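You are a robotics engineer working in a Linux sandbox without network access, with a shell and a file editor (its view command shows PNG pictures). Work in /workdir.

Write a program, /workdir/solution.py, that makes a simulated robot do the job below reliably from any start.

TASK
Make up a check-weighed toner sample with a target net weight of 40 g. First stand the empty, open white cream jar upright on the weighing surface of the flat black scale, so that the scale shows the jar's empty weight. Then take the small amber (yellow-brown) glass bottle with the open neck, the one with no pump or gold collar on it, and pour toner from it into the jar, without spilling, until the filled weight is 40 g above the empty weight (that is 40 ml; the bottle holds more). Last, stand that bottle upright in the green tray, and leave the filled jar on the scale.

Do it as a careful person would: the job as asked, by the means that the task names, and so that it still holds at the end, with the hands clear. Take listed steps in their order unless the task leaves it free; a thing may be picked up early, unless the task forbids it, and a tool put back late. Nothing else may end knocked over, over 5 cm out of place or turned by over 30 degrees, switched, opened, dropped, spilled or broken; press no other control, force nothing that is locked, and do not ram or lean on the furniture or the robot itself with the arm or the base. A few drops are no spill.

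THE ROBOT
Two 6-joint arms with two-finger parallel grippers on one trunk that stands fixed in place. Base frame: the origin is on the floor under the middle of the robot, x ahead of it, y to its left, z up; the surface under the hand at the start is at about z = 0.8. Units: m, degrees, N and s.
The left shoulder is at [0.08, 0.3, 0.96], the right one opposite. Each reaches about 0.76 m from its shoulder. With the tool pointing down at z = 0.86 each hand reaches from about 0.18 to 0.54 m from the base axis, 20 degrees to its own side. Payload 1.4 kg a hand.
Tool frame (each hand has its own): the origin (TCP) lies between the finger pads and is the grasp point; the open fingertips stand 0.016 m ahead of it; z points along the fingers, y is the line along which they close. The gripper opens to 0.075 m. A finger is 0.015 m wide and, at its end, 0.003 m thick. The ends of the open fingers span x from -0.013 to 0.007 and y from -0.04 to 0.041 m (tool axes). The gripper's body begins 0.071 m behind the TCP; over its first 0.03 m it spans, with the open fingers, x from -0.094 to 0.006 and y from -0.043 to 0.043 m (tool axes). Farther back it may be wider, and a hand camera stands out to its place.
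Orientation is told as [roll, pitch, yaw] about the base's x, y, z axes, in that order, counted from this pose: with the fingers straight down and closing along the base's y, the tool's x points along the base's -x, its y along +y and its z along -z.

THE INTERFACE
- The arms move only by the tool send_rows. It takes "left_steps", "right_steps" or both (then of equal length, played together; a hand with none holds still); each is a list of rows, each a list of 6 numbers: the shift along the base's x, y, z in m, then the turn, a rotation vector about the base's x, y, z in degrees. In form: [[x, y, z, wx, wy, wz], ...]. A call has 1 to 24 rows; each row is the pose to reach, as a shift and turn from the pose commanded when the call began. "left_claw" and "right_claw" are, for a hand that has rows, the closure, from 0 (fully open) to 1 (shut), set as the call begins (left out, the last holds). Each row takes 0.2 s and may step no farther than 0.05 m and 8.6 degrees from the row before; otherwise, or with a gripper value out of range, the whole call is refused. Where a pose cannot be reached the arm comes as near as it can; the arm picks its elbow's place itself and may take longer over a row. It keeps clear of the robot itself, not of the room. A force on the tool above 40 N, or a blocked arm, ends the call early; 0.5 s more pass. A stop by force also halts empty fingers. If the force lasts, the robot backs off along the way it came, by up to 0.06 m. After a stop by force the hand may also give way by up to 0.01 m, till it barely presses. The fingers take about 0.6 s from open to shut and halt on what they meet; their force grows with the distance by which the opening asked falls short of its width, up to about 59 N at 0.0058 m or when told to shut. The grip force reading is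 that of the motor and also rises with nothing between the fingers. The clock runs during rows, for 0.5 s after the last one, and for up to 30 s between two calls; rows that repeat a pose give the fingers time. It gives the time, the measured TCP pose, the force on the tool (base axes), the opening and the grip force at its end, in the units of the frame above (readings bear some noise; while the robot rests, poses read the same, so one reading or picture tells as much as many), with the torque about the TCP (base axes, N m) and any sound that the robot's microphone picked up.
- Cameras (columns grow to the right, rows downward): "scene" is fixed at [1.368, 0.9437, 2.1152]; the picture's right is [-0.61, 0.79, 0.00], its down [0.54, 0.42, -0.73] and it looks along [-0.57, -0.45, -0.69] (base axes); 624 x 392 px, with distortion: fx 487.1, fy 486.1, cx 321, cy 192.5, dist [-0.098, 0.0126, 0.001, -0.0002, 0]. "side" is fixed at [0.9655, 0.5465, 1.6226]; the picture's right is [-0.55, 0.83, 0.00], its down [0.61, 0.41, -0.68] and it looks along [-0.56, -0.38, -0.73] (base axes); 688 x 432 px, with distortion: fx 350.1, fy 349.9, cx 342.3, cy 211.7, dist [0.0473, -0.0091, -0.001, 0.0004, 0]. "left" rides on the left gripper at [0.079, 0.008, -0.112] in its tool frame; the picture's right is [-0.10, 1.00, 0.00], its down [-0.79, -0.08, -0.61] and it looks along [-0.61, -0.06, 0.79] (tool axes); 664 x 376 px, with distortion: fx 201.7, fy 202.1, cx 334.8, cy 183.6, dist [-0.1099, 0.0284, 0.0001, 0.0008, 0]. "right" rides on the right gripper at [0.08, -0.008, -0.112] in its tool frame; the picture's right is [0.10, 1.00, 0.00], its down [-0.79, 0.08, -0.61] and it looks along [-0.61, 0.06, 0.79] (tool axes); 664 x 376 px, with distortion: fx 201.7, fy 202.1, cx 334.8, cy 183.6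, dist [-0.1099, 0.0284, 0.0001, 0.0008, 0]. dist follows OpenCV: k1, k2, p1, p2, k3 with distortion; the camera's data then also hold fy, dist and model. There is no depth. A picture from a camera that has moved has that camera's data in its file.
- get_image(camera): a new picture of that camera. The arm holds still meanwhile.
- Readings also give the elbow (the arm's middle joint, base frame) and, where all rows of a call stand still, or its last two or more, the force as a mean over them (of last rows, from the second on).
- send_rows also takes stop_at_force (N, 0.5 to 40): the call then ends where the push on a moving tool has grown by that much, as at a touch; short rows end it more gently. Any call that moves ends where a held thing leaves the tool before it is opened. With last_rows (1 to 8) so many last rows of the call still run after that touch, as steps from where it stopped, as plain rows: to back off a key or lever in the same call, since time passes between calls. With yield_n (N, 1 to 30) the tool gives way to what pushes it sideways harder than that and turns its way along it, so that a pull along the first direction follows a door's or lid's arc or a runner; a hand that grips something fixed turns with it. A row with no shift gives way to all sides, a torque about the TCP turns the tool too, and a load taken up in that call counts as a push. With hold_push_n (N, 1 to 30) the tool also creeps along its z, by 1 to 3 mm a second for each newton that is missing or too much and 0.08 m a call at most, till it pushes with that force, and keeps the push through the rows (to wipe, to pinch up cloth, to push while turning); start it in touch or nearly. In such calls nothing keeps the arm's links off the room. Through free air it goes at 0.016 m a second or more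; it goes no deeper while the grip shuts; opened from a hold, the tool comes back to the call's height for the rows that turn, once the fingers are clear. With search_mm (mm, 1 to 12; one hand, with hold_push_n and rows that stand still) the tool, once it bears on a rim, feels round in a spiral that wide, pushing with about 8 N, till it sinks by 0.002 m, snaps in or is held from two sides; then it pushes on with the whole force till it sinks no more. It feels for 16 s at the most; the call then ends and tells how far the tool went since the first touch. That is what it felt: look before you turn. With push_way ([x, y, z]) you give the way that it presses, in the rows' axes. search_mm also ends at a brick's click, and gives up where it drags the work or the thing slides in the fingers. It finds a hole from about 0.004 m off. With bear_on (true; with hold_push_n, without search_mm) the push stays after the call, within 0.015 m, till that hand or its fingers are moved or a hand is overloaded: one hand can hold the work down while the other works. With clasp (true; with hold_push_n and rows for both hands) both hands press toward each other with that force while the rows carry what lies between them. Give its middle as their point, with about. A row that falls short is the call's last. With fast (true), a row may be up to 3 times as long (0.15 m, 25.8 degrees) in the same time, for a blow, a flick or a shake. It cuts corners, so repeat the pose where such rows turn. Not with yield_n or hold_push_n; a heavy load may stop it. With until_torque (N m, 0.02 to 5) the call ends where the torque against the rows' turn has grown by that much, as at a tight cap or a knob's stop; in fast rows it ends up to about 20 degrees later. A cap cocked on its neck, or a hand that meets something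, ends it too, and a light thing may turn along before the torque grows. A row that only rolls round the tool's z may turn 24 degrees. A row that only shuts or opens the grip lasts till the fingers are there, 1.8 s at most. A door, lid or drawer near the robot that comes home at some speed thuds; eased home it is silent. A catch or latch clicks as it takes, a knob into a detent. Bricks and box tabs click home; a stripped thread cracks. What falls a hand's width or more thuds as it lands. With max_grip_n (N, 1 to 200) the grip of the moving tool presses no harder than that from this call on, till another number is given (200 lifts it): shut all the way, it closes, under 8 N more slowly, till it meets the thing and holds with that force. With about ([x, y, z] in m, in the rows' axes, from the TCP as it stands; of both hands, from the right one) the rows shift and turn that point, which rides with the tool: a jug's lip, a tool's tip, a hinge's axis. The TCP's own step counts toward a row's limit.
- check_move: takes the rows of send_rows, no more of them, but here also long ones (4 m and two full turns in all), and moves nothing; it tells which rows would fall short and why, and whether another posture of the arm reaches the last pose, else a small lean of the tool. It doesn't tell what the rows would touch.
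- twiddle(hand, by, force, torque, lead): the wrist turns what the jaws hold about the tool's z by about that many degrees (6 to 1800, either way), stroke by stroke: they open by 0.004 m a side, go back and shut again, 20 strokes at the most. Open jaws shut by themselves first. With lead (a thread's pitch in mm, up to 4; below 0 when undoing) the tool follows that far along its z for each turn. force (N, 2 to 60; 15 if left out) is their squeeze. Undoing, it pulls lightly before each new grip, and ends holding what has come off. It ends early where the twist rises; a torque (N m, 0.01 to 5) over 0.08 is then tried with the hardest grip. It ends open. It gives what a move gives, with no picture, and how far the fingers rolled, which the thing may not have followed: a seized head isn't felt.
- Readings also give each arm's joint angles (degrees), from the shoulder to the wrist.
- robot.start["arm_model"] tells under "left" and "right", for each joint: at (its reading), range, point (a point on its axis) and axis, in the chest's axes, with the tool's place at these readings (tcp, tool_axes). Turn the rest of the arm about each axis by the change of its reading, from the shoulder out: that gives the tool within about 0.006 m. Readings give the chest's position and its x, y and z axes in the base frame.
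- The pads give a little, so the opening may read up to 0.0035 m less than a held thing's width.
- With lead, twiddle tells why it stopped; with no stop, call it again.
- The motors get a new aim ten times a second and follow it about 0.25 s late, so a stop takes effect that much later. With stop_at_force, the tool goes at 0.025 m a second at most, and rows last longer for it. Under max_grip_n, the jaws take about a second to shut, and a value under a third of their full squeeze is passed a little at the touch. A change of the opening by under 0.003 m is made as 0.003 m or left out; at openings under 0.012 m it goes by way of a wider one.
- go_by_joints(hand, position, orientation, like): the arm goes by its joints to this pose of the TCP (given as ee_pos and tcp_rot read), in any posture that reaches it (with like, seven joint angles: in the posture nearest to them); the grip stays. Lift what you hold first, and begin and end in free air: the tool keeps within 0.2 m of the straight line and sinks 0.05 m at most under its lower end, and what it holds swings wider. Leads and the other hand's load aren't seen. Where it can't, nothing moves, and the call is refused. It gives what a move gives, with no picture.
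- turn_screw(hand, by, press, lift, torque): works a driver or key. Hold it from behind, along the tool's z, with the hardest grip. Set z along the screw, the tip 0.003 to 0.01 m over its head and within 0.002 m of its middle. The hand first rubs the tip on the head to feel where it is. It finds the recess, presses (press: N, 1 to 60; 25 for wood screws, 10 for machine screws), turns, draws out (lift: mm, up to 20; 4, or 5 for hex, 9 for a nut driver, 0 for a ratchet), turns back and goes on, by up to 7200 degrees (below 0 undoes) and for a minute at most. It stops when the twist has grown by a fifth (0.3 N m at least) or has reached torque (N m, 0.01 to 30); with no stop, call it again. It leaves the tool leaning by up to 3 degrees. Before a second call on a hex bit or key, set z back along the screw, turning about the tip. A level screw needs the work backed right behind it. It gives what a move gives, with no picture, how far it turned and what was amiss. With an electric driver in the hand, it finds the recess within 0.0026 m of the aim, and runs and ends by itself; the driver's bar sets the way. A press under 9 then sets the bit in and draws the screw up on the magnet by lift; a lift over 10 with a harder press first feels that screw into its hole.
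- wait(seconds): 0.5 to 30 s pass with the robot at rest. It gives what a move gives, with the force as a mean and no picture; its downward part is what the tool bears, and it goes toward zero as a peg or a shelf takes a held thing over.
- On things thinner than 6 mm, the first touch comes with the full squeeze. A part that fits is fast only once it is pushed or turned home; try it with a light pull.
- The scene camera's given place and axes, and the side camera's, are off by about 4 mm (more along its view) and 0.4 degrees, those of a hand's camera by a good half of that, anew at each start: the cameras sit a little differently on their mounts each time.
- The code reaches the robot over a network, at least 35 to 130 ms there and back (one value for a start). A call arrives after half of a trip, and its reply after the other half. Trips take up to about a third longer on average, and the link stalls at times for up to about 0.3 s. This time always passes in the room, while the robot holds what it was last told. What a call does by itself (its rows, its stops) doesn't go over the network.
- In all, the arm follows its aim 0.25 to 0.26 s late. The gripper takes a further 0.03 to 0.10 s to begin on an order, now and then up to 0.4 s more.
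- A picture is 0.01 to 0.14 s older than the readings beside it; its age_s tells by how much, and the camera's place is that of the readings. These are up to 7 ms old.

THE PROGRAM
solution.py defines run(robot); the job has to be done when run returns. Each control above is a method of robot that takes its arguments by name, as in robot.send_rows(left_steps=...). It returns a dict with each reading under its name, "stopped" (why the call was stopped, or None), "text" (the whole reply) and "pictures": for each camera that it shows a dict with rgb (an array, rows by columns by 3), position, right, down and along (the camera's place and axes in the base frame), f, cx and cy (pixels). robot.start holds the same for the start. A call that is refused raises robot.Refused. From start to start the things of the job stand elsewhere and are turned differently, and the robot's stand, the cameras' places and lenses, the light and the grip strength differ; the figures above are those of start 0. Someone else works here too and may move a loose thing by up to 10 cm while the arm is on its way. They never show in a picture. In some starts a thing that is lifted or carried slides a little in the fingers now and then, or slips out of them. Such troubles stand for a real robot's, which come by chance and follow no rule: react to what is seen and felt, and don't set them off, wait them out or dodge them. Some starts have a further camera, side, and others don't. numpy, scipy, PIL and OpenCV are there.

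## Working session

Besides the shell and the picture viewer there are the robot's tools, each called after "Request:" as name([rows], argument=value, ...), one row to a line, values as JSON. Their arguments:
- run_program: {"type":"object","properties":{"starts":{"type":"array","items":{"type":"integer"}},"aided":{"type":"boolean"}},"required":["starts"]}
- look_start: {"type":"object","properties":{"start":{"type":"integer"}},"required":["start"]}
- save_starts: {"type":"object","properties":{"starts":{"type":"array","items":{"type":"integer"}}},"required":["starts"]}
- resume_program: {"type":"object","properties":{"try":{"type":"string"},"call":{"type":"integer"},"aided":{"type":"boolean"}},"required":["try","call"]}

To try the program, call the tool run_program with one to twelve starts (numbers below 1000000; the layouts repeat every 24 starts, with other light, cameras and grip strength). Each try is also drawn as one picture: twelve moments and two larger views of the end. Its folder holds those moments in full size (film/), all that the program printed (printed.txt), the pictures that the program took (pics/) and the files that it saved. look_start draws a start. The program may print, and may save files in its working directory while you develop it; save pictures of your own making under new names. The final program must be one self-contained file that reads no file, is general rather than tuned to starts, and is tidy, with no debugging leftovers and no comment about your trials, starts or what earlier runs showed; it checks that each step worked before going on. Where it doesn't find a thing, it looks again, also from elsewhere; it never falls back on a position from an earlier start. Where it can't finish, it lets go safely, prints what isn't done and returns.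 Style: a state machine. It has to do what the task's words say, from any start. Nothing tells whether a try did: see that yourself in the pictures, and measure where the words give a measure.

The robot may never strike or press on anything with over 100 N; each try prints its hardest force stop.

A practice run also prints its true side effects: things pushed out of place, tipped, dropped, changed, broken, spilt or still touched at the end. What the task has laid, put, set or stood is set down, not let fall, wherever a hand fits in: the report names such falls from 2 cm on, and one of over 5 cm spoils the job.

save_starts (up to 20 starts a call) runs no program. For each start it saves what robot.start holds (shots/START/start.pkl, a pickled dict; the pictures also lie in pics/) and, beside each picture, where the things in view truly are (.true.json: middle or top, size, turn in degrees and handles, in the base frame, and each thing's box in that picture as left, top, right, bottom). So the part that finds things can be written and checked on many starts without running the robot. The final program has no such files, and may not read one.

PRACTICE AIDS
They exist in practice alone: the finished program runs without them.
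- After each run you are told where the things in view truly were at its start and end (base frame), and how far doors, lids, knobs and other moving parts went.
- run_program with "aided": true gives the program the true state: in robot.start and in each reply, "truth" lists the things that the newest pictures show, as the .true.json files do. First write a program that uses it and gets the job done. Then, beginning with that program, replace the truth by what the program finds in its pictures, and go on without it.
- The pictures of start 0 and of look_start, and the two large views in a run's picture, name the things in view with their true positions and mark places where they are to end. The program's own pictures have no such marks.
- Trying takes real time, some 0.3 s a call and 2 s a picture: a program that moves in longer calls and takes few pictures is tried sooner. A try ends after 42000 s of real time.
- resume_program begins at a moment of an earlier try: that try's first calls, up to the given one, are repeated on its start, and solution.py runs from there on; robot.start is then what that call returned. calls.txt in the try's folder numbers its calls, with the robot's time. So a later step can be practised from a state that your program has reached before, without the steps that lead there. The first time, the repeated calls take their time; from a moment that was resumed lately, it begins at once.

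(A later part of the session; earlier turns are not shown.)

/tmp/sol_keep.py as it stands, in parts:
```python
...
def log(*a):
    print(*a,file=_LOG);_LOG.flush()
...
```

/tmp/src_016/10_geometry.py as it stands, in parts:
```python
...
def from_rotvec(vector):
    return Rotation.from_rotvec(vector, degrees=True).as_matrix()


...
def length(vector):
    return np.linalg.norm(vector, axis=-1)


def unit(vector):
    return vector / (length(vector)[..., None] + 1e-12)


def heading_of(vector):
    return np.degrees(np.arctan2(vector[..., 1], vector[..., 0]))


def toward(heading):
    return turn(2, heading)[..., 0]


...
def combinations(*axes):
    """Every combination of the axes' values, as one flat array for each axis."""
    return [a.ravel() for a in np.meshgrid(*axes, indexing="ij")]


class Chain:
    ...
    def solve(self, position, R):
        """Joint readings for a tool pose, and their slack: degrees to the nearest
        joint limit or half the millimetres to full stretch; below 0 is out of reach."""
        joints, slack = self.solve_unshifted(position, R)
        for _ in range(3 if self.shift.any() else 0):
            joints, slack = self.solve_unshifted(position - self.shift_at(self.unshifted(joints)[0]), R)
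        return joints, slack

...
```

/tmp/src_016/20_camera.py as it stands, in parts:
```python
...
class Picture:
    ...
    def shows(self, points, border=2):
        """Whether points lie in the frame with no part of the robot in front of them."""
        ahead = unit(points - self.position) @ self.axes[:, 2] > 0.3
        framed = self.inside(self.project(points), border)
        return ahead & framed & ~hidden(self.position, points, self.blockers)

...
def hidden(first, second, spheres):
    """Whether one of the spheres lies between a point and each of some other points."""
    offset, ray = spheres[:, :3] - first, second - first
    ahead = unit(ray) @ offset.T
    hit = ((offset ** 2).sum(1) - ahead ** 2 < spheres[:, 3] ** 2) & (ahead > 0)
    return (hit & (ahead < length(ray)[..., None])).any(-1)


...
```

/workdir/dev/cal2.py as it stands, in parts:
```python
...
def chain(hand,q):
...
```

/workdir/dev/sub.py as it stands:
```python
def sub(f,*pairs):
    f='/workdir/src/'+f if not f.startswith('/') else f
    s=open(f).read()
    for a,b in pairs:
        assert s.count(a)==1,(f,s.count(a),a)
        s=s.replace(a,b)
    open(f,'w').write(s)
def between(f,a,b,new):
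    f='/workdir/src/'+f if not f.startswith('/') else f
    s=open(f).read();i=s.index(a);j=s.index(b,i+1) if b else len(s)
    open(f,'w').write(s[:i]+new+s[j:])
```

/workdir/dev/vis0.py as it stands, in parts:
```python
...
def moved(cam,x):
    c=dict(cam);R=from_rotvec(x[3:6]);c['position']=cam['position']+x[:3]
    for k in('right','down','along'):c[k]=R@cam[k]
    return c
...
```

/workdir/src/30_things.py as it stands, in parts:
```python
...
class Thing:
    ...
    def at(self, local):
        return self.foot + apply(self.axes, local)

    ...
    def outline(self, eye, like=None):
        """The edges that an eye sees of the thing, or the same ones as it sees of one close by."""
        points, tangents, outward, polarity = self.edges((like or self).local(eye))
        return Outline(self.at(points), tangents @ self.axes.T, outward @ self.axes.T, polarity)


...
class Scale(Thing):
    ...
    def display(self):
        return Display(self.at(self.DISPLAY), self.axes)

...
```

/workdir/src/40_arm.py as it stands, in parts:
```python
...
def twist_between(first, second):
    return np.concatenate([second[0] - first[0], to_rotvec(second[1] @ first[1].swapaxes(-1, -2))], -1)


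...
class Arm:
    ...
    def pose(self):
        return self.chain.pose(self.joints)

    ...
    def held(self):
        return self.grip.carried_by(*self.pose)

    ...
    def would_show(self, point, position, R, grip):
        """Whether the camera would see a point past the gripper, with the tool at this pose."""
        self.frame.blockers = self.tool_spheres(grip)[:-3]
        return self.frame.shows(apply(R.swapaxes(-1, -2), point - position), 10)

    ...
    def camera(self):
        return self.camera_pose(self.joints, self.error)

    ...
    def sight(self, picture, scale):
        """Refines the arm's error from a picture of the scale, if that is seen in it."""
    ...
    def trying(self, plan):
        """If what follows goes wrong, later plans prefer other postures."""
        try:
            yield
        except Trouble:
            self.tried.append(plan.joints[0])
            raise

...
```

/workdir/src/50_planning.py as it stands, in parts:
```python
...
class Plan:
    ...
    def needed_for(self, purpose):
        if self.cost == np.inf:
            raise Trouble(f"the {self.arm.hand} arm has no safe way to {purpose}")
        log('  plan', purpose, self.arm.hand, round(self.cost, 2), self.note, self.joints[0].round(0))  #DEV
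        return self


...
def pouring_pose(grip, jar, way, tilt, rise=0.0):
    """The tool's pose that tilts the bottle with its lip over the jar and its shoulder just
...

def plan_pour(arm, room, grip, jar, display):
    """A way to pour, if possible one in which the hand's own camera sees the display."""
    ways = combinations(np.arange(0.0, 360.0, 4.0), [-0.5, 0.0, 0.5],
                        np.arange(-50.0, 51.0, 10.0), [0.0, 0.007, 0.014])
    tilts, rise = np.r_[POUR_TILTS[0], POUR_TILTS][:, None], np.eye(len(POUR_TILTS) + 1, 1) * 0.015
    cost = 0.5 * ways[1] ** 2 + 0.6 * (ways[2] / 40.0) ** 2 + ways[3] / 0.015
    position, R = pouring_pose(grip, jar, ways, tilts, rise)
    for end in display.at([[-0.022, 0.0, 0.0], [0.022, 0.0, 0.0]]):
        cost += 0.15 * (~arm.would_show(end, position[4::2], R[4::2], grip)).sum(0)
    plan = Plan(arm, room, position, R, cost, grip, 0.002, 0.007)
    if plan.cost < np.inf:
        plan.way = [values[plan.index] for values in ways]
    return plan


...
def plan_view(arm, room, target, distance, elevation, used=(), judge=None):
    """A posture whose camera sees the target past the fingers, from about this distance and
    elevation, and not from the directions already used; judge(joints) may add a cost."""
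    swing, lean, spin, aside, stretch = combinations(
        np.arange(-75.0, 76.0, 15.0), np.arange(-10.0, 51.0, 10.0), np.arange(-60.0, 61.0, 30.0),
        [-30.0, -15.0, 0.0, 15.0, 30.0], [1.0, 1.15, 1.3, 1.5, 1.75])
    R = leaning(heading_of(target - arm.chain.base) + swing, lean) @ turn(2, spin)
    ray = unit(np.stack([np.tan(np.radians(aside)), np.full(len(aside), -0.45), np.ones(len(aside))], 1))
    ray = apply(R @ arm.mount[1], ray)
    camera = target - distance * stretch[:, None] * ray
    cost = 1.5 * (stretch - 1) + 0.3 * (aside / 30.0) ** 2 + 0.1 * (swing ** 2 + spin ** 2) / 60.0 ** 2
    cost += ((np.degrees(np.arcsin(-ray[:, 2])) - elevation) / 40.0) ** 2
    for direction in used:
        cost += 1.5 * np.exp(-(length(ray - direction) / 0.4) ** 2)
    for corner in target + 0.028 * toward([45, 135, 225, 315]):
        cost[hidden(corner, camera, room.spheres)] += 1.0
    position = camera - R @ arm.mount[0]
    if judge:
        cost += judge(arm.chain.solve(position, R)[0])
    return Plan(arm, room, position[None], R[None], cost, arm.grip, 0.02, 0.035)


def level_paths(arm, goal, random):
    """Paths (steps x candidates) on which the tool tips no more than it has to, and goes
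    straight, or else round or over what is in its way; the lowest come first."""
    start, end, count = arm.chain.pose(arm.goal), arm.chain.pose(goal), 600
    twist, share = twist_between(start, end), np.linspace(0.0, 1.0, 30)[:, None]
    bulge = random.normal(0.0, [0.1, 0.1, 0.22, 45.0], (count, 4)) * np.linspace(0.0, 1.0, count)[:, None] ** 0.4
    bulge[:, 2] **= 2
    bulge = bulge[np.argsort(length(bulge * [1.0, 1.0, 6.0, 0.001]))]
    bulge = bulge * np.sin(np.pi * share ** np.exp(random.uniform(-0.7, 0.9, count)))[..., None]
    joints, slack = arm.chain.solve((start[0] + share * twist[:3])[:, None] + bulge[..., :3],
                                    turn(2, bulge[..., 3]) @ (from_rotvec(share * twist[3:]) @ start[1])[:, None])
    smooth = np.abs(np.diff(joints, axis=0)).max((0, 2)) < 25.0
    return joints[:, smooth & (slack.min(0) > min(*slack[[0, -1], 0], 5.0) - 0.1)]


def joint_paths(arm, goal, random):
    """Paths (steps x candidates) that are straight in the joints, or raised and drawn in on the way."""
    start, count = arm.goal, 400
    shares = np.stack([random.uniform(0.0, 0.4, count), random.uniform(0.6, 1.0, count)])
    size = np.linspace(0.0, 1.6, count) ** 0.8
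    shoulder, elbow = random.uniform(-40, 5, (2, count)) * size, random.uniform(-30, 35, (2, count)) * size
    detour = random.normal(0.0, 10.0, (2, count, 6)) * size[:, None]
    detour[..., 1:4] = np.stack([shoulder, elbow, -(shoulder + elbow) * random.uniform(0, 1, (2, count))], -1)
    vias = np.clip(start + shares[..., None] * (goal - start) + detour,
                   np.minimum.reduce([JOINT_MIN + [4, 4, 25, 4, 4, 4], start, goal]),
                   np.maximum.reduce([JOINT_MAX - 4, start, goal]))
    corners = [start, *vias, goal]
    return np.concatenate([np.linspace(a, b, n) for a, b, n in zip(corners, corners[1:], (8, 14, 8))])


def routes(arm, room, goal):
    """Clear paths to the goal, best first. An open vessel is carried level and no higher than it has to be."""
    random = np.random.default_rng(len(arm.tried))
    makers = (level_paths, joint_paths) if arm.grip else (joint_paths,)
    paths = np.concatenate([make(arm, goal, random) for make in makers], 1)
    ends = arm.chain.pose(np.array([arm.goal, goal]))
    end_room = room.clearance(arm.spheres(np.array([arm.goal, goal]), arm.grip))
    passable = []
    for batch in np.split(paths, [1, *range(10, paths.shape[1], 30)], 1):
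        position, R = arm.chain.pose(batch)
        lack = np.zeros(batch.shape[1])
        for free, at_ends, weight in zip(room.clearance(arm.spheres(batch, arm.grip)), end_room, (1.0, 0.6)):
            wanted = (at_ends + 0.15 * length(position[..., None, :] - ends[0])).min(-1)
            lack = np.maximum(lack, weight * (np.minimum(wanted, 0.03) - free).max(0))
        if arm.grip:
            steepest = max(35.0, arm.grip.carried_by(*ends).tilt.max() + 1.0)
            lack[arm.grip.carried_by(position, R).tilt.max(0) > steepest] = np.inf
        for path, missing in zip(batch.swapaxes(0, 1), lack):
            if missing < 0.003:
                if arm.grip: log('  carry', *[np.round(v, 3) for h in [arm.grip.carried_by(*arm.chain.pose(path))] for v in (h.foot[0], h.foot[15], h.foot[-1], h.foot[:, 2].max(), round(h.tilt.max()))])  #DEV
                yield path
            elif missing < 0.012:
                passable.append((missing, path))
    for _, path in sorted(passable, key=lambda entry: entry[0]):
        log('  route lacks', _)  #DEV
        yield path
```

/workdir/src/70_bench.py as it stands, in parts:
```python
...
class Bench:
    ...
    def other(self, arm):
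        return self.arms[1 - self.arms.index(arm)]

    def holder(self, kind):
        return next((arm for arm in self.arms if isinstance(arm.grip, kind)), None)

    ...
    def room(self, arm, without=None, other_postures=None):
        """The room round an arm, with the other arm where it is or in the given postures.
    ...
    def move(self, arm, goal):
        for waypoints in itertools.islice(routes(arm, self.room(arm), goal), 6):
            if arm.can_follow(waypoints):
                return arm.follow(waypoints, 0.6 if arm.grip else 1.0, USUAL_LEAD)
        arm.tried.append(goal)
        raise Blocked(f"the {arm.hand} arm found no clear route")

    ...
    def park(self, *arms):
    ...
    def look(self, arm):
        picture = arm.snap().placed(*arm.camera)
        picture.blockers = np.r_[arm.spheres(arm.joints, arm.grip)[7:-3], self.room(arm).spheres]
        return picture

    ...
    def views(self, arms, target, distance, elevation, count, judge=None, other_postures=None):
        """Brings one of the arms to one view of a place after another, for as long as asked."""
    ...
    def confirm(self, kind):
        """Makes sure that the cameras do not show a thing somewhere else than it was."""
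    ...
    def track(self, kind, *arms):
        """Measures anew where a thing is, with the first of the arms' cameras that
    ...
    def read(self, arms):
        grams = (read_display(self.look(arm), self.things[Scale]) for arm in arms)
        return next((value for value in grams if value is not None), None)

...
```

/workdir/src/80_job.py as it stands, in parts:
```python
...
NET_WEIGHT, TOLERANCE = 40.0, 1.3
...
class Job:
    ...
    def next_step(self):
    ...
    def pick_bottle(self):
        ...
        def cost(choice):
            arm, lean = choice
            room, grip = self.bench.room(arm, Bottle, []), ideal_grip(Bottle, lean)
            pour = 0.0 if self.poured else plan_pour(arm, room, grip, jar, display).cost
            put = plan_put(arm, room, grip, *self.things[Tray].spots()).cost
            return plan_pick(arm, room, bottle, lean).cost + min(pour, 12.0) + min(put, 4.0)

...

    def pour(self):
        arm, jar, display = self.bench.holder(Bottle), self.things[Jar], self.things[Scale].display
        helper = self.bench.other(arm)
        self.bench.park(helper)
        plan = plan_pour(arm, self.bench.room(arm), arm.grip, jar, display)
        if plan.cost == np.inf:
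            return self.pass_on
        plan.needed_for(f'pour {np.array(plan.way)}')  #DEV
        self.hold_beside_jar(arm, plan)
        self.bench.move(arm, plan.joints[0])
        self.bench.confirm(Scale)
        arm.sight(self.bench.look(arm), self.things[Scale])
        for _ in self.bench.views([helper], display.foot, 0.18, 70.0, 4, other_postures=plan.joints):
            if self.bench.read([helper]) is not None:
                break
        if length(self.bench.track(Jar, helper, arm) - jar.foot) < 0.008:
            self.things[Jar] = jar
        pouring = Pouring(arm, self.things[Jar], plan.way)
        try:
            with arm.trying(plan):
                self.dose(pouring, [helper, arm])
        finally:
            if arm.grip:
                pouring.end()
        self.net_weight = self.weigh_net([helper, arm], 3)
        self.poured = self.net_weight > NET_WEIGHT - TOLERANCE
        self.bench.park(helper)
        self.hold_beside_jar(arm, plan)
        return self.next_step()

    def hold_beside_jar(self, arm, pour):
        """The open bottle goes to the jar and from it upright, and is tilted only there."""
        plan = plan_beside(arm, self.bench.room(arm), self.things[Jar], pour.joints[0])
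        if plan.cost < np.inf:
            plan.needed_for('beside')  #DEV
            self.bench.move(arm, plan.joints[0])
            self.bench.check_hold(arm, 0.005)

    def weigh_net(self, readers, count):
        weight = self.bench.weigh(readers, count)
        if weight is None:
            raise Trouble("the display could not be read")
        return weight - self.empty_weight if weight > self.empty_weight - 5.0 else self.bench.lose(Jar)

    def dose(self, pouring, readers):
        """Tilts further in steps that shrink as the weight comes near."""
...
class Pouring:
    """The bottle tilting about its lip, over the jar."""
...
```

```bash
cd /workdir/dev && python - <<'E'
from sub import *
between('50_planning.py','def level_paths(','def joint_paths','''def level_paths(arm, goal, random):
    """Paths (steps x candidates) on which the tool turns evenly and goes straight,
    or else round or over what is in its way; the lowest come first."""
    start, end, count = arm.chain.pose(arm.goal), arm.chain.pose(goal), 400
    twist, share = twist_between(start, end), np.linspace(0.0, 1.0, 30)[:, None]
    bulge = random.normal(0.0, [0.09, 0.09, 0.05], (count, 3)) * np.linspace(0.0, 1.0, count)[:, None] ** 0.7
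    bulge[:, 2] = np.abs(bulge[:, 2])
    bulge = bulge[np.argsort(length(bulge * [1, 1, 6]))]
    profile = np.sin(np.pi * share ** np.exp(random.uniform(-0.7, 0.9, count)))
    position = (start[0] + share * twist[:3])[:, None] + profile[..., None] * bulge
    joints, slack = arm.chain.solve(position, (from_rotvec(share * twist[3:]) @ start[1])[:, None])
    smooth = np.abs(np.diff(joints, axis=0)).max((0, 2)) < 15.0
    return joints[:, smooth & (slack.min(0) > min(*slack[[0, -1], 0], 3.0) - 0.1)]


''')
sub('50_planning.py',('''def plan_pour(arm, room, grip, jar, display):
    """A way to pour, if possible one in which the hand's own camera sees the display."""
''','''def plan_pour(arm, room, grip, jar, display, origin):
    """A way to pour: if possible from the side that the bottle comes from,
    and so that the hand's own camera sees the display."""
'''),
('''    position, R = pouring_pose(grip, jar, ways, tilts, rise)
''','''    cost += 0.5 + 0.5 * toward(ways[0]) @ toward(heading_of(origin - jar.foot))
    position, R = pouring_pose(grip, jar, ways, tilts, rise)
'''))
sub('80_job.py',('plan_pour(arm, room, grip, jar, display).cost','plan_pour(arm, room, grip, jar, display, bottle.foot).cost'),
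('arm.grip, jar, display)','arm.grip, jar, display, arm.held.foot)'),
('''            if self.bench.read([helper]) is not None:
''','''            log('  lacks H', round(length(helper.camera[0] - display.foot), 2), round(unit(helper.camera[0] - display.foot)[2], 2))  #DEV
            if self.bench.read([helper]) is not None:
'''))
E
sed -i 's/; s\/(lacks .....)\[0-9\]\*\/\\1\//; s\/(lacks 0....)[0-9]*\/\\1\/; s\/lacks H\/\//' fkall; ./fkall | sed 's/ sim [0-9.]*//'
```

```text
0 cpu 12 bottle l 0.21 (25, 11, 28) pour [260. 0. 10. 0.] l 0.29 (15, 5, 100) c0.855 0 c0.895 58 view r 2.62 (27, 22, 43) 0.32 0.76 c0.895 58 put l 0.01 (14, 15, 65) c0.864 0
1 cpu 13 bottle r 0.17 (11, 11, 55) pour [288. 0. 10. 0.] r 0.37 (15, 5, 86) c0.855 0 c0.895 58 view l 1.2 (59, 23, 44) route lacks 0.003 0.18 0.7 route lacks 0.007 c0.895 58 put r 0.32 (10, 14, 13) c0.941 8
2 cpu 10 bottle l 0.1 (25, 11, 35) pour [240. 0. 10. 0.] l 0.6 (14, 5, 71) c0.855 0 c0.895 58 view r 2.07 (42, 22, 38) 0.21 0.54 c0.895 58 put l 0.08 (13, 15, 64) c0.864 0
3 cpu 12 bottle l 0.1 (16, 11, 30) pour [248. 0. 10. 0.] l 0.64 (17, 5, 97) c0.855 0 c0.895 58 view r 1.91 (49, 24, 56) 0.21 0.54 c0.895 58 put l 0.17 (14, 15, 69) c0.866 0
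4 cpu 12 bottle l 0.11 (17, 11, 28) pour [240. 0. 10. 0.] l 0.66 (16, 5, 85) c0.855 0 c0.895 58 view r 2.93 (29, 22, 27) 0.32 0.77 c0.895 58 put l 0.01 (13, 15, 64) c0.864 0
5 cpu 11 bottle r 0.1 (33, 11, 80) pour [280. 0. 0. 0.] r 0.25 (13, 5, 77) c0.855 0 c0.895 58 view l 1.24 (52, 30, 34) 0.27 0.8 c0.895 58 put r 0.14 (11, 15, 29) c0.865 8
6 cpu 11 bottle l 0.1 (14, 11, 26) pour [224. 0. 40. 0.014] l 3.54 (2, 4, 60) c0.855 0 c0.909 58 view r 1.16 (18, 32, 94) 0.24 0.77 c0.909 58 put l 0.01 (15, 15, 20) c0.864 0
7 cpu 11 bottle r 0.08 (29, 22, 83) pour [284. 0. 0. 0.] r 0.4 (10, 5, 61) c0.855 0 c0.895 58 view l 0.92 (51, 31, 35) 0.24 0.79 c0.895 58 put r 0.0 (14, 17, 62) c0.87 0
8 cpu 12 bottle r 0.0 (31, 22, 40) pour [292. 0. 0. 0.] r 0.22 (14, 5, 55) c0.855 0 c0.895 58 view l 1.04 (49, 27, 41) 0.24 0.8 c0.895 58 put r 0.01 (14, 18, 66) c0.87 0
9 cpu 12 bottle l 0.25 (33, 11, 15) pour [244. 0. 10. 0.] l 0.62 (12, 5, 64) c0.864 0 c0.895 58 view r 2.21 (28, 25, 107) 0.32 0.77 c0.895 58 put l 0.01 (16, 15, 68) c0.864 0
10 cpu 11 bottle r 0.0 (22, 22, 36) pour [284. 0. 0. 0.] r 0.32 (12, 5, 13) c0.855 0 c0.895 58 view l 1.34 (53, 28, 33) 0.27 0.8 c0.895 58 put r 0.01 (18, 18, 41) c0.865 0
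11 cpu 12 bottle l 0.1 (21, 11, 44) pour [244. -0.5 10. 0. ] l 0.73 (10, 5, 75) c0.855 0 c0.895 58 view r 2.42 (26, 28, 27) 0.32 0.77 c0.895 58 put l 0.01 (13, 15, 64) c0.864 0
12 cpu 11 bottle r 0.1 (50, 11, 58) pour [284. 0. 0. 0.] r 0.21 (12, 5, 91) c0.855 0 c0.895 58 view l 1.31 (39, 29, 44) 0.27 0.79 c0.895 58 put r 0.3 (11, 13, 27) c0.865 8
13 cpu 12 bottle r 0.1 (41, 11, 28) pour [292. 0. 10. 0.] r 0.25 (12, 5, 95) c0.858 0 c0.895 58 view l 1.51 (34, 39, 39) 0.32 0.79 c0.895 58 put r 0.35 (11, 14, 23) c0.922 0
14 cpu 12 bottle l 0.1 (43, 11, 97) pour [244. 0. 10. 0.] l 0.55 (14, 5, 86) c0.855 0 c0.895 58 view r 2.14 (47, 21, 226) 0.21 0.54 c0.895 58 put l 0.01 (13, 15, 66) c0.864 0
15 cpu 12 bottle l 0.12 (16, 11, 19) pour [236. 0. 10. 0.] l 1.0 (9, 5, 65) c0.855 0 c0.895 58 view r 2.55 (24, 29, 31) 0.32 0.53 c0.895 58 put l 0.03 (10, 15, 61) c0.864 0
16 cpu 13 bottle l 1.46 (18, 11, -10) pour [ 64. 0. -30. 0.014] l 1.97 (9, 10, 57) c0.99 16 c0.909 58 view r 1.33 (12, 32, 95) 0.27 0.79 c0.909 58 put l 0.04 (13, 15, 22) c0.928 8
17 cpu 12 bottle r 0.06 (60, 16, 15) pour [304. 0. 0. 0.007] r 0.47 (18, 7, 35) c0.857 0 c0.902 58 view l 1.32 (28, 28, 31) 0.27 0.88 c0.902 58 put r 0.09 (11, 18, 30) c0.867 0
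18 cpu 10 bottle l 0.14 (17, 11, 27) pour [244. 0. 10. 0.] l 0.67 (14, 5, 89) c0.855 0 c0.895 58 view r 2.38 (28, 29, 27) 0.32 0.77 c0.895 58 put l 0.0 (13, 15, 78) c0.864 0
19 cpu 13 bottle l 0.1 (22, 11, 27) pour [ 52. 0. -40. 0.014] l 2.3 (10, 4, 53) c0.95 8 c0.986 58 view r 1.3 (14, 34, 106) 0.27 0.79 c1.004 58 put l 0.18 (10, 15, 17) c0.887 0
20 cpu 13 bottle r 0.11 (21, 11, 42) pour [300. 0. 10. 0.] r 0.26 (12, 5, 89) c0.855 0 c0.895 58 view l 1.17 (41, 32, 53) 0.27 0.79 c0.895 58 put r 0.2 (10, 15, 18) c0.898 0
21 cpu 11 bottle r 0.1 (18, 11, 63) pour [276. 0. 0. 0.] r 0.26 (17, 5, 100) c0.855 0 c0.895 58 view l 1.2 (40, 23, 35) route lacks 0.005 0.18 0.7 route lacks 0.004 c0.895 58 put r 0.37 (8, 12, 40) c0.879 8
22 cpu 12 bottle r 1.24 (11, 11, -6) pour [288. 0. 10. 0.] r 0.27 (10, 5, 85) c0.855 0 c0.895 58 view l 0.91 (50, 40, 71) 0.21 0.68 c0.895 58 put r 0.13 (10, 13, 19) c0.908 0
23 cpu 11 bottle l 0.1 (30, 11, 64) pour [268. -0.5 10. 0. ] l 0.38 (15, 5, 92) c0.855 0 c0.895 58 view r 2.15 (27, 26, 40) 0.32 0.77 c0.895 58 put l 0.01 (12, 15, 62) c0.864 0
```

```bash
cd /workdir/dev && python - <<'E'
from sub import *
sub('50_planning.py',('''    swing, lean, spin, aside, stretch = combinations(
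        np.arange(-75.0, 76.0, 15.0), np.arange(-10.0, 51.0, 10.0), np.arange(-60.0, 61.0, 30.0),
        [-30.0, -15.0, 0.0, 15.0, 30.0], [1.0, 1.15, 1.3, 1.5, 1.75])
''','''    swing, lean, spin, aside, stretch = combinations(
        np.arange(-75.0, 76.0, 15.0), np.arange(-10.0, 51.0, 10.0), np.arange(-90.0, 91.0, 30.0),
        np.arange(-45.0, 46.0, 15.0), [1.0, 1.15, 1.3, 1.5, 1.75])
'''),('0.3 * (aside / 30.0) ** 2','0.3 * np.abs(aside / 30.0) ** 1.5'))
sub('80_job.py',("round(unit(helper.camera[0] - display.foot)[2], 2))","round(unit(helper.camera[0] - display.foot)[2], 2), *[round(p.shows(jar.outline(p.position).points).mean(), 2) for p in map(self.bench.look, (helper, arm))])"))
E
./fkall | sed -E 's/ sim [0-9.]*//; s/bottle.*view/view/; s/ c0.*//'; python - <<'E'
import pickle,numpy as np
D=pickle.load(open('/tmp/disp.pkl','rb'));import collections
G=collections.defaultdict(list)
for d in D:G[d['run'],d['hand'],round(d['px']*1e3,1)].append(d['note'][1:])
for k in sorted(G,key=lambda k:-k[2])[:10]:print(k,len(G[k]),np.median(G[k],0))
E
```

```text
0 cpu 13 view r 2.54 (36, 31, 22) 0.32 0.72 0.58 0.23
1 cpu 14 view l 1.06 (52, 35, 43) 0.27 0.86 0.69 0.27
2 cpu 13 view r 2.08 (38, 28, 40) 0.32 0.72 0.79 0.23
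3 cpu 12 view r 1.57 (36, 26, 39) 0.24 0.66 0.48 0.23
4 cpu 14 view r 2.39 (14, 27, 32) 0.32 0.81 0.23 0.23
5 cpu 13 view l 1.24 (52, 30, 34) 0.27 0.8 0.71 0.08
6 cpu 13 view r 1.16 (18, 32, 94) 0.24 0.77 1.0 0.73
7 cpu 14 view l 0.93 (52, 29, 36) 0.21 0.93 0.54 0.0 route lacks 0.005
8 cpu 14 view l 1.02 (57, 29, 34) 0.24 0.89 0.77 0.0
9 cpu 13 view r 1.86 (44, 33, 114) 0.32 0.72 0.88 0.23
10 cpu 12 view l 1.14 (55, 33, 42) 0.27 0.89 0.56 0.0
11 cpu 12 view r 2.19 (8, 30, 42) 0.32 0.83 0.21 0.23
12 cpu 12 view l 1.34 (39, 29, 44) 0.27 0.79 0.54 0.08
13 cpu 14 view l 1.44 (41, 35, 51) 0.32 0.86 0.58 0.25
14 cpu 13 view r 1.4 (37, 29, 210) 0.24 0.65 0.5 0.23
15 cpu 13 view r 2.04 (17, 33, 37) 0.32 0.81 0.23 0.23
16 cpu 14 view r 1.29 (11, 31, 75) 0.21 0.73 0.5 0.6
17 cpu 15 view l 1.35 (28, 28, 31) 0.27 0.88 0.58 0.02
18 cpu 13 view r 2.34 (14, 32, 29) 0.32 0.81 0.23 0.23
19 cpu 14 view r 1.19 (13, 35, 87) 0.21 0.73 0.44 0.81 c1.004 58 put l 0.18 (10, 15, 17)
20 cpu 13 view l 1.21 (41, 32, 53) 0.27 0.79 0.69 0.25
21 cpu 11 view l 1.2 (40, 23, 35) route lacks 0.005 0.18 0.7 0.69 0.08 route lacks 0.004
22 cpu 12 view l 0.61 (47, 30, 94) 0.18 0.81 0.6 0.25 route lacks 0.010
23 cpu 11 view r 2.15 (27, 26, 40) 0.32 0.77 0.58 0.23
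('015_start25', 'right', np.float64(1.6)) 37 [ 0.96  0.75  0.   12.  ]
('015_start32', 'left', np.float64(1.6)) 32 [ 0.96  0.83  0.   32.  ]
('016_start50', 'right', np.float64(1.6)) 34 [ 0.96  0.64  0.   16.  ]
('016_start58', 'left', np.float64(1.6)) 39 [ 0.97  0.77  0.   52.  ]
('016_start53', 'left', np.float64(1.4)) 36 [ 0.97   0.785  0.    23.   ]
('016_start57', 'right', np.float64(1.4)) 30 [ 0.96  0.72  0.   17.  ]
('016_start50', 'left', np.float64(1.2)) 4 [ 0.47  0.36  0.   23.5 ]
('016_start52', 'right', np.float64(1.2)) 38 [ 0.96   0.775  0.    17.   ]
('016_start54', 'right', np.float64(1.2)) 30 [ 0.965  0.8    0.    18.   ]
('016_start55', 'left', np.float64(1.2)) 39 [ 0.96  0.75  0.   23.  ]
```

```bash
cd /workdir/dev && python - <<'E'
from sub import *
between('80_job.py','    def pour(self):','    def hold_beside_jar','''    def pour(self):
        arm, jar, scale = self.bench.holder(Bottle), self.things[Jar], self.things[Scale]
        helper = self.bench.other(arm)
        self.bench.park(helper)
        plan = plan_pour(arm, self.bench.room(arm), arm.grip, jar, scale.display, arm.held.foot)
        if plan.cost == np.inf:
            return self.pass_on
        plan.needed_for(f'pour {np.array(plan.way)}')  #DEV
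        self.hold_beside_jar(arm, plan)
        self.bench.move(arm, plan.joints[0])
        self.bench.confirm(Scale)
        arm.sight(self.bench.look(arm), scale)
        with arm.trying(plan):
            self.watch(helper, plan)
            pouring = Pouring(arm, self.things[Jar], plan.way)
            try:
                self.dose(pouring, [helper, arm])
            finally:
                if arm.grip:
                    pouring.end()
        self.net_weight = self.weigh_net([helper, arm], 3)
        self.poured = self.net_weight > NET_WEIGHT - TOLERANCE
        if self.poured:
            self.bench.park(helper)
            self.hold_beside_jar(arm, plan)
        return self.next_step()

    def watch(self, helper, pour):
        """Brings the free hand to where it reads the display, and makes sure that the jar has not moved."""
        jar, pourer = self.things[Jar], self.bench.room(helper).spheres

        def hides_jar(joints):
            position, R = helper.chain.pose(joints)
            camera = position + R @ helper.mount[0]
            return sum(0.25 * (hidden(point, camera, pourer) | ~helper.would_show(point, position, R, None))
                       for point in jar.at(jar.SPHERES[::3, :3]))

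        for _ in self.bench.views([helper], self.things[Scale].display.foot, 0.19, 70.0, 4, hides_jar, pour.joints):
            if self.bench.read([helper]) is not None:
                break
        if length(self.bench.track(Jar, helper, pour.arm) - jar.foot) < 0.008:
            self.things[Jar] = jar

''')
sub('80_job.py',('''            if self.bench.read([helper]) is not None:
''','''            log('  lacks H', round(length(helper.camera[0] - self.things[Scale].display.foot), 2), round(unit(helper.camera[0] - self.things[Scale].display.foot)[2], 2), *[round(p.shows(jar.outline(p.position).points).mean(), 2) for p in map(self.bench.look, (helper,))])  #DEV
            if self.bench.read([helper]) is not None:
'''),('0.19, 70.0, 4','0.18, 70.0, 4'))
E
./fkall | sed -E 's/ sim [0-9.]*//; s/bottle.*view/view/; s/ c0.*//'
```

```text
0 cpu 12 view r 2.8 (48, 23, 29) 0.32 0.67 0.77
1 cpu 14 view l 1.2 (59, 23, 44) route lacks 0.003 0.18 0.7 1.0 route lacks 0.007
2 cpu 12 view r 2.08 (38, 28, 40) 0.32 0.72 0.79
3 cpu 11 view r 2.16 (15, 29, 48) 0.32 0.62 1.0
4 cpu 13 view r 2.97 (32, 32, 44) 0.32 0.47 1.0
5 cpu 12 view l 1.31 (68, 28, 46) 0.24 0.64 1.0
6 cpu 13 view r 1.16 (18, 32, 94) 0.24 0.77 1.0
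7 cpu 13 view l 0.97 (58, 30, 34) 0.24 0.89 0.83
8 cpu 14 view l 1.04 (49, 27, 41) 0.24 0.8 0.85
9 cpu 13 view r 1.86 (44, 33, 114) 0.32 0.72 0.88
10 cpu 12 view l 1.33 (52, 29, 40) 0.27 0.89 0.77
11 cpu 13 view r 2.42 (26, 28, 27) 0.32 0.77 1.0
12 cpu 12 view l 1.41 (32, 28, 50) 0.24 0.67 1.0
13 cpu 13 view l 1.57 (49, 24, 36) route lacks 0.004 0.27 0.8 0.75
14 cpu 13 view r 2.21 (19, 34, 255) 0.32 0.73 1.0
15 cpu 14 view r 2.49 (36, 27, 27) 0.32 0.72 1.0
16 cpu 15 view r 1.41 (24, 37, 111) 0.27 0.77 0.81
17 cpu 15 view l 1.46 (29, 31, 72) 0.32 0.81 0.81
18 cpu 13 view r 2.63 (28, 29, 27) 0.32 0.77 0.73
19 cpu 15 view r 1.35 (33, 28, 81) 0.24 0.77 0.85 c1.004 58 put l 0.18 (10, 15, 17)
20 cpu 14 view l 1.4 (42, 32, 29) route lacks 0.005 0.27 0.86 0.71 route lacks 0.004
21 cpu 12 view l 1.27 (47, 25, 39) 0.21 0.69 0.69
22 cpu 13 view l 0.86 (47, 30, 94) 0.18 0.81 0.6 route lacks 0.010
23 cpu 12 view r 2.62 (12, 24, 31) 0.32 0.77 1.0
```

```bash
cd /workdir/dev && python - <<'E'
from sub import *
between('80_job.py','    def watch(self','    def hold_beside_jar','''    def watch(self, helper, pour):
        """Brings the free hand to where it reads the display, and makes sure that the jar has not moved."""
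        jar, display, pourer = self.things[Jar], self.things[Scale].display.foot, self.bench.room(helper).spheres

        def drawbacks(joints):
            position, R = helper.chain.pose(joints)
            camera = position + R @ helper.mount[0]
            coarseness = length(camera - display) / np.maximum(unit(camera - display)[:, 2], 0.1)
            unseen = [hidden(point, camera, pourer) | ~helper.would_show(point, position, R, None)
                      for point in jar.at(jar.SPHERES[::3, :3])]
            return 1.5 * np.mean(unseen, 0) + 4.0 * np.maximum(coarseness - 0.42, 0.0)

        for _ in self.bench.views([helper], display, 0.18, 70.0, 4, drawbacks, pour.joints):
            log('  lacks H', round(length(helper.camera[0] - display), 2), round(unit(helper.camera[0] - display)[2], 2), *[round(p.shows(jar.outline(p.position).points).mean(), 2) for p in map(self.bench.look, (helper,))])  #DEV
            if self.bench.read([helper]) is not None:
                break
        if length(self.bench.track(Jar, helper, pour.arm) - jar.foot) < 0.008:
            self.things[Jar] = jar

''')
sub('50_planning.py',('elif missing < 0.012:','elif missing < 0.016:'))
E
./fkall | sed -E 's/ sim [0-9.]*//; s/bottle.*view/view/; s/ c0.*//' | paste - -
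```

```text
0 cpu 12 view r 3.02 (48, 23, 29) 0.32 0.67 0.77	1 cpu 13 view l 1.2 (59, 23, 44) route lacks 0.003 0.18 0.7 1.0 route lacks 0.007
2 cpu 12 view r 2.1 (42, 22, 38) 0.21 0.54 0.92	3 cpu 12 view r 2.28 (19, 34, 43) 0.32 0.73 1.0
4 cpu 13 view r 3.18 (29, 22, 27) 0.32 0.77 0.71	5 cpu 13 view l 1.31 (68, 28, 46) 0.24 0.64 1.0
6 cpu 12 view r 1.16 (18, 32, 94) 0.24 0.77 1.0	7 cpu 12 view l 0.97 (58, 30, 34) 0.24 0.89 0.83
8 cpu 14 view l 1.04 (49, 27, 41) 0.24 0.8 0.85	9 cpu 13 view r 1.96 (44, 33, 114) 0.32 0.72 0.88
10 cpu 13 view l 1.33 (52, 29, 40) 0.27 0.89 0.77	11 cpu 14 view r 2.42 (26, 28, 27) 0.32 0.77 1.0
12 cpu 12 view l 1.41 (32, 28, 50) 0.24 0.67 1.0	13 cpu 15 view l 1.57 (49, 24, 36) route lacks 0.004 0.27 0.8 0.75
14 cpu 12 view r 2.28 (19, 34, 255) 0.32 0.73 1.0	15 cpu 13 view r 2.52 (10, 24, 44) 0.32 0.82 0.94
16 cpu 15 view r 1.41 (24, 37, 111) 0.27 0.77 0.81	17 cpu 14 view l 1.46 (29, 31, 72) 0.32 0.81 0.81
18 cpu 13 view r 2.63 (28, 29, 27) 0.32 0.77 0.73	19 cpu 15 view r 1.35 (33, 28, 81) 0.24 0.77 0.85 c1.004 58 put l 0.18 (10, 15, 17)
20 cpu 14 view l 1.4 (42, 32, 29) route lacks 0.005 0.27 0.86 0.71 route lacks 0.004	21 cpu 13 view l 1.27 (47, 25, 39) 0.21 0.69 0.69
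22 cpu 13 view l 0.86 (47, 30, 94) 0.18 0.81 0.6 route lacks 0.010	23 cpu 12 view r 2.62 (12, 24, 31) 0.32 0.77 1.0
```

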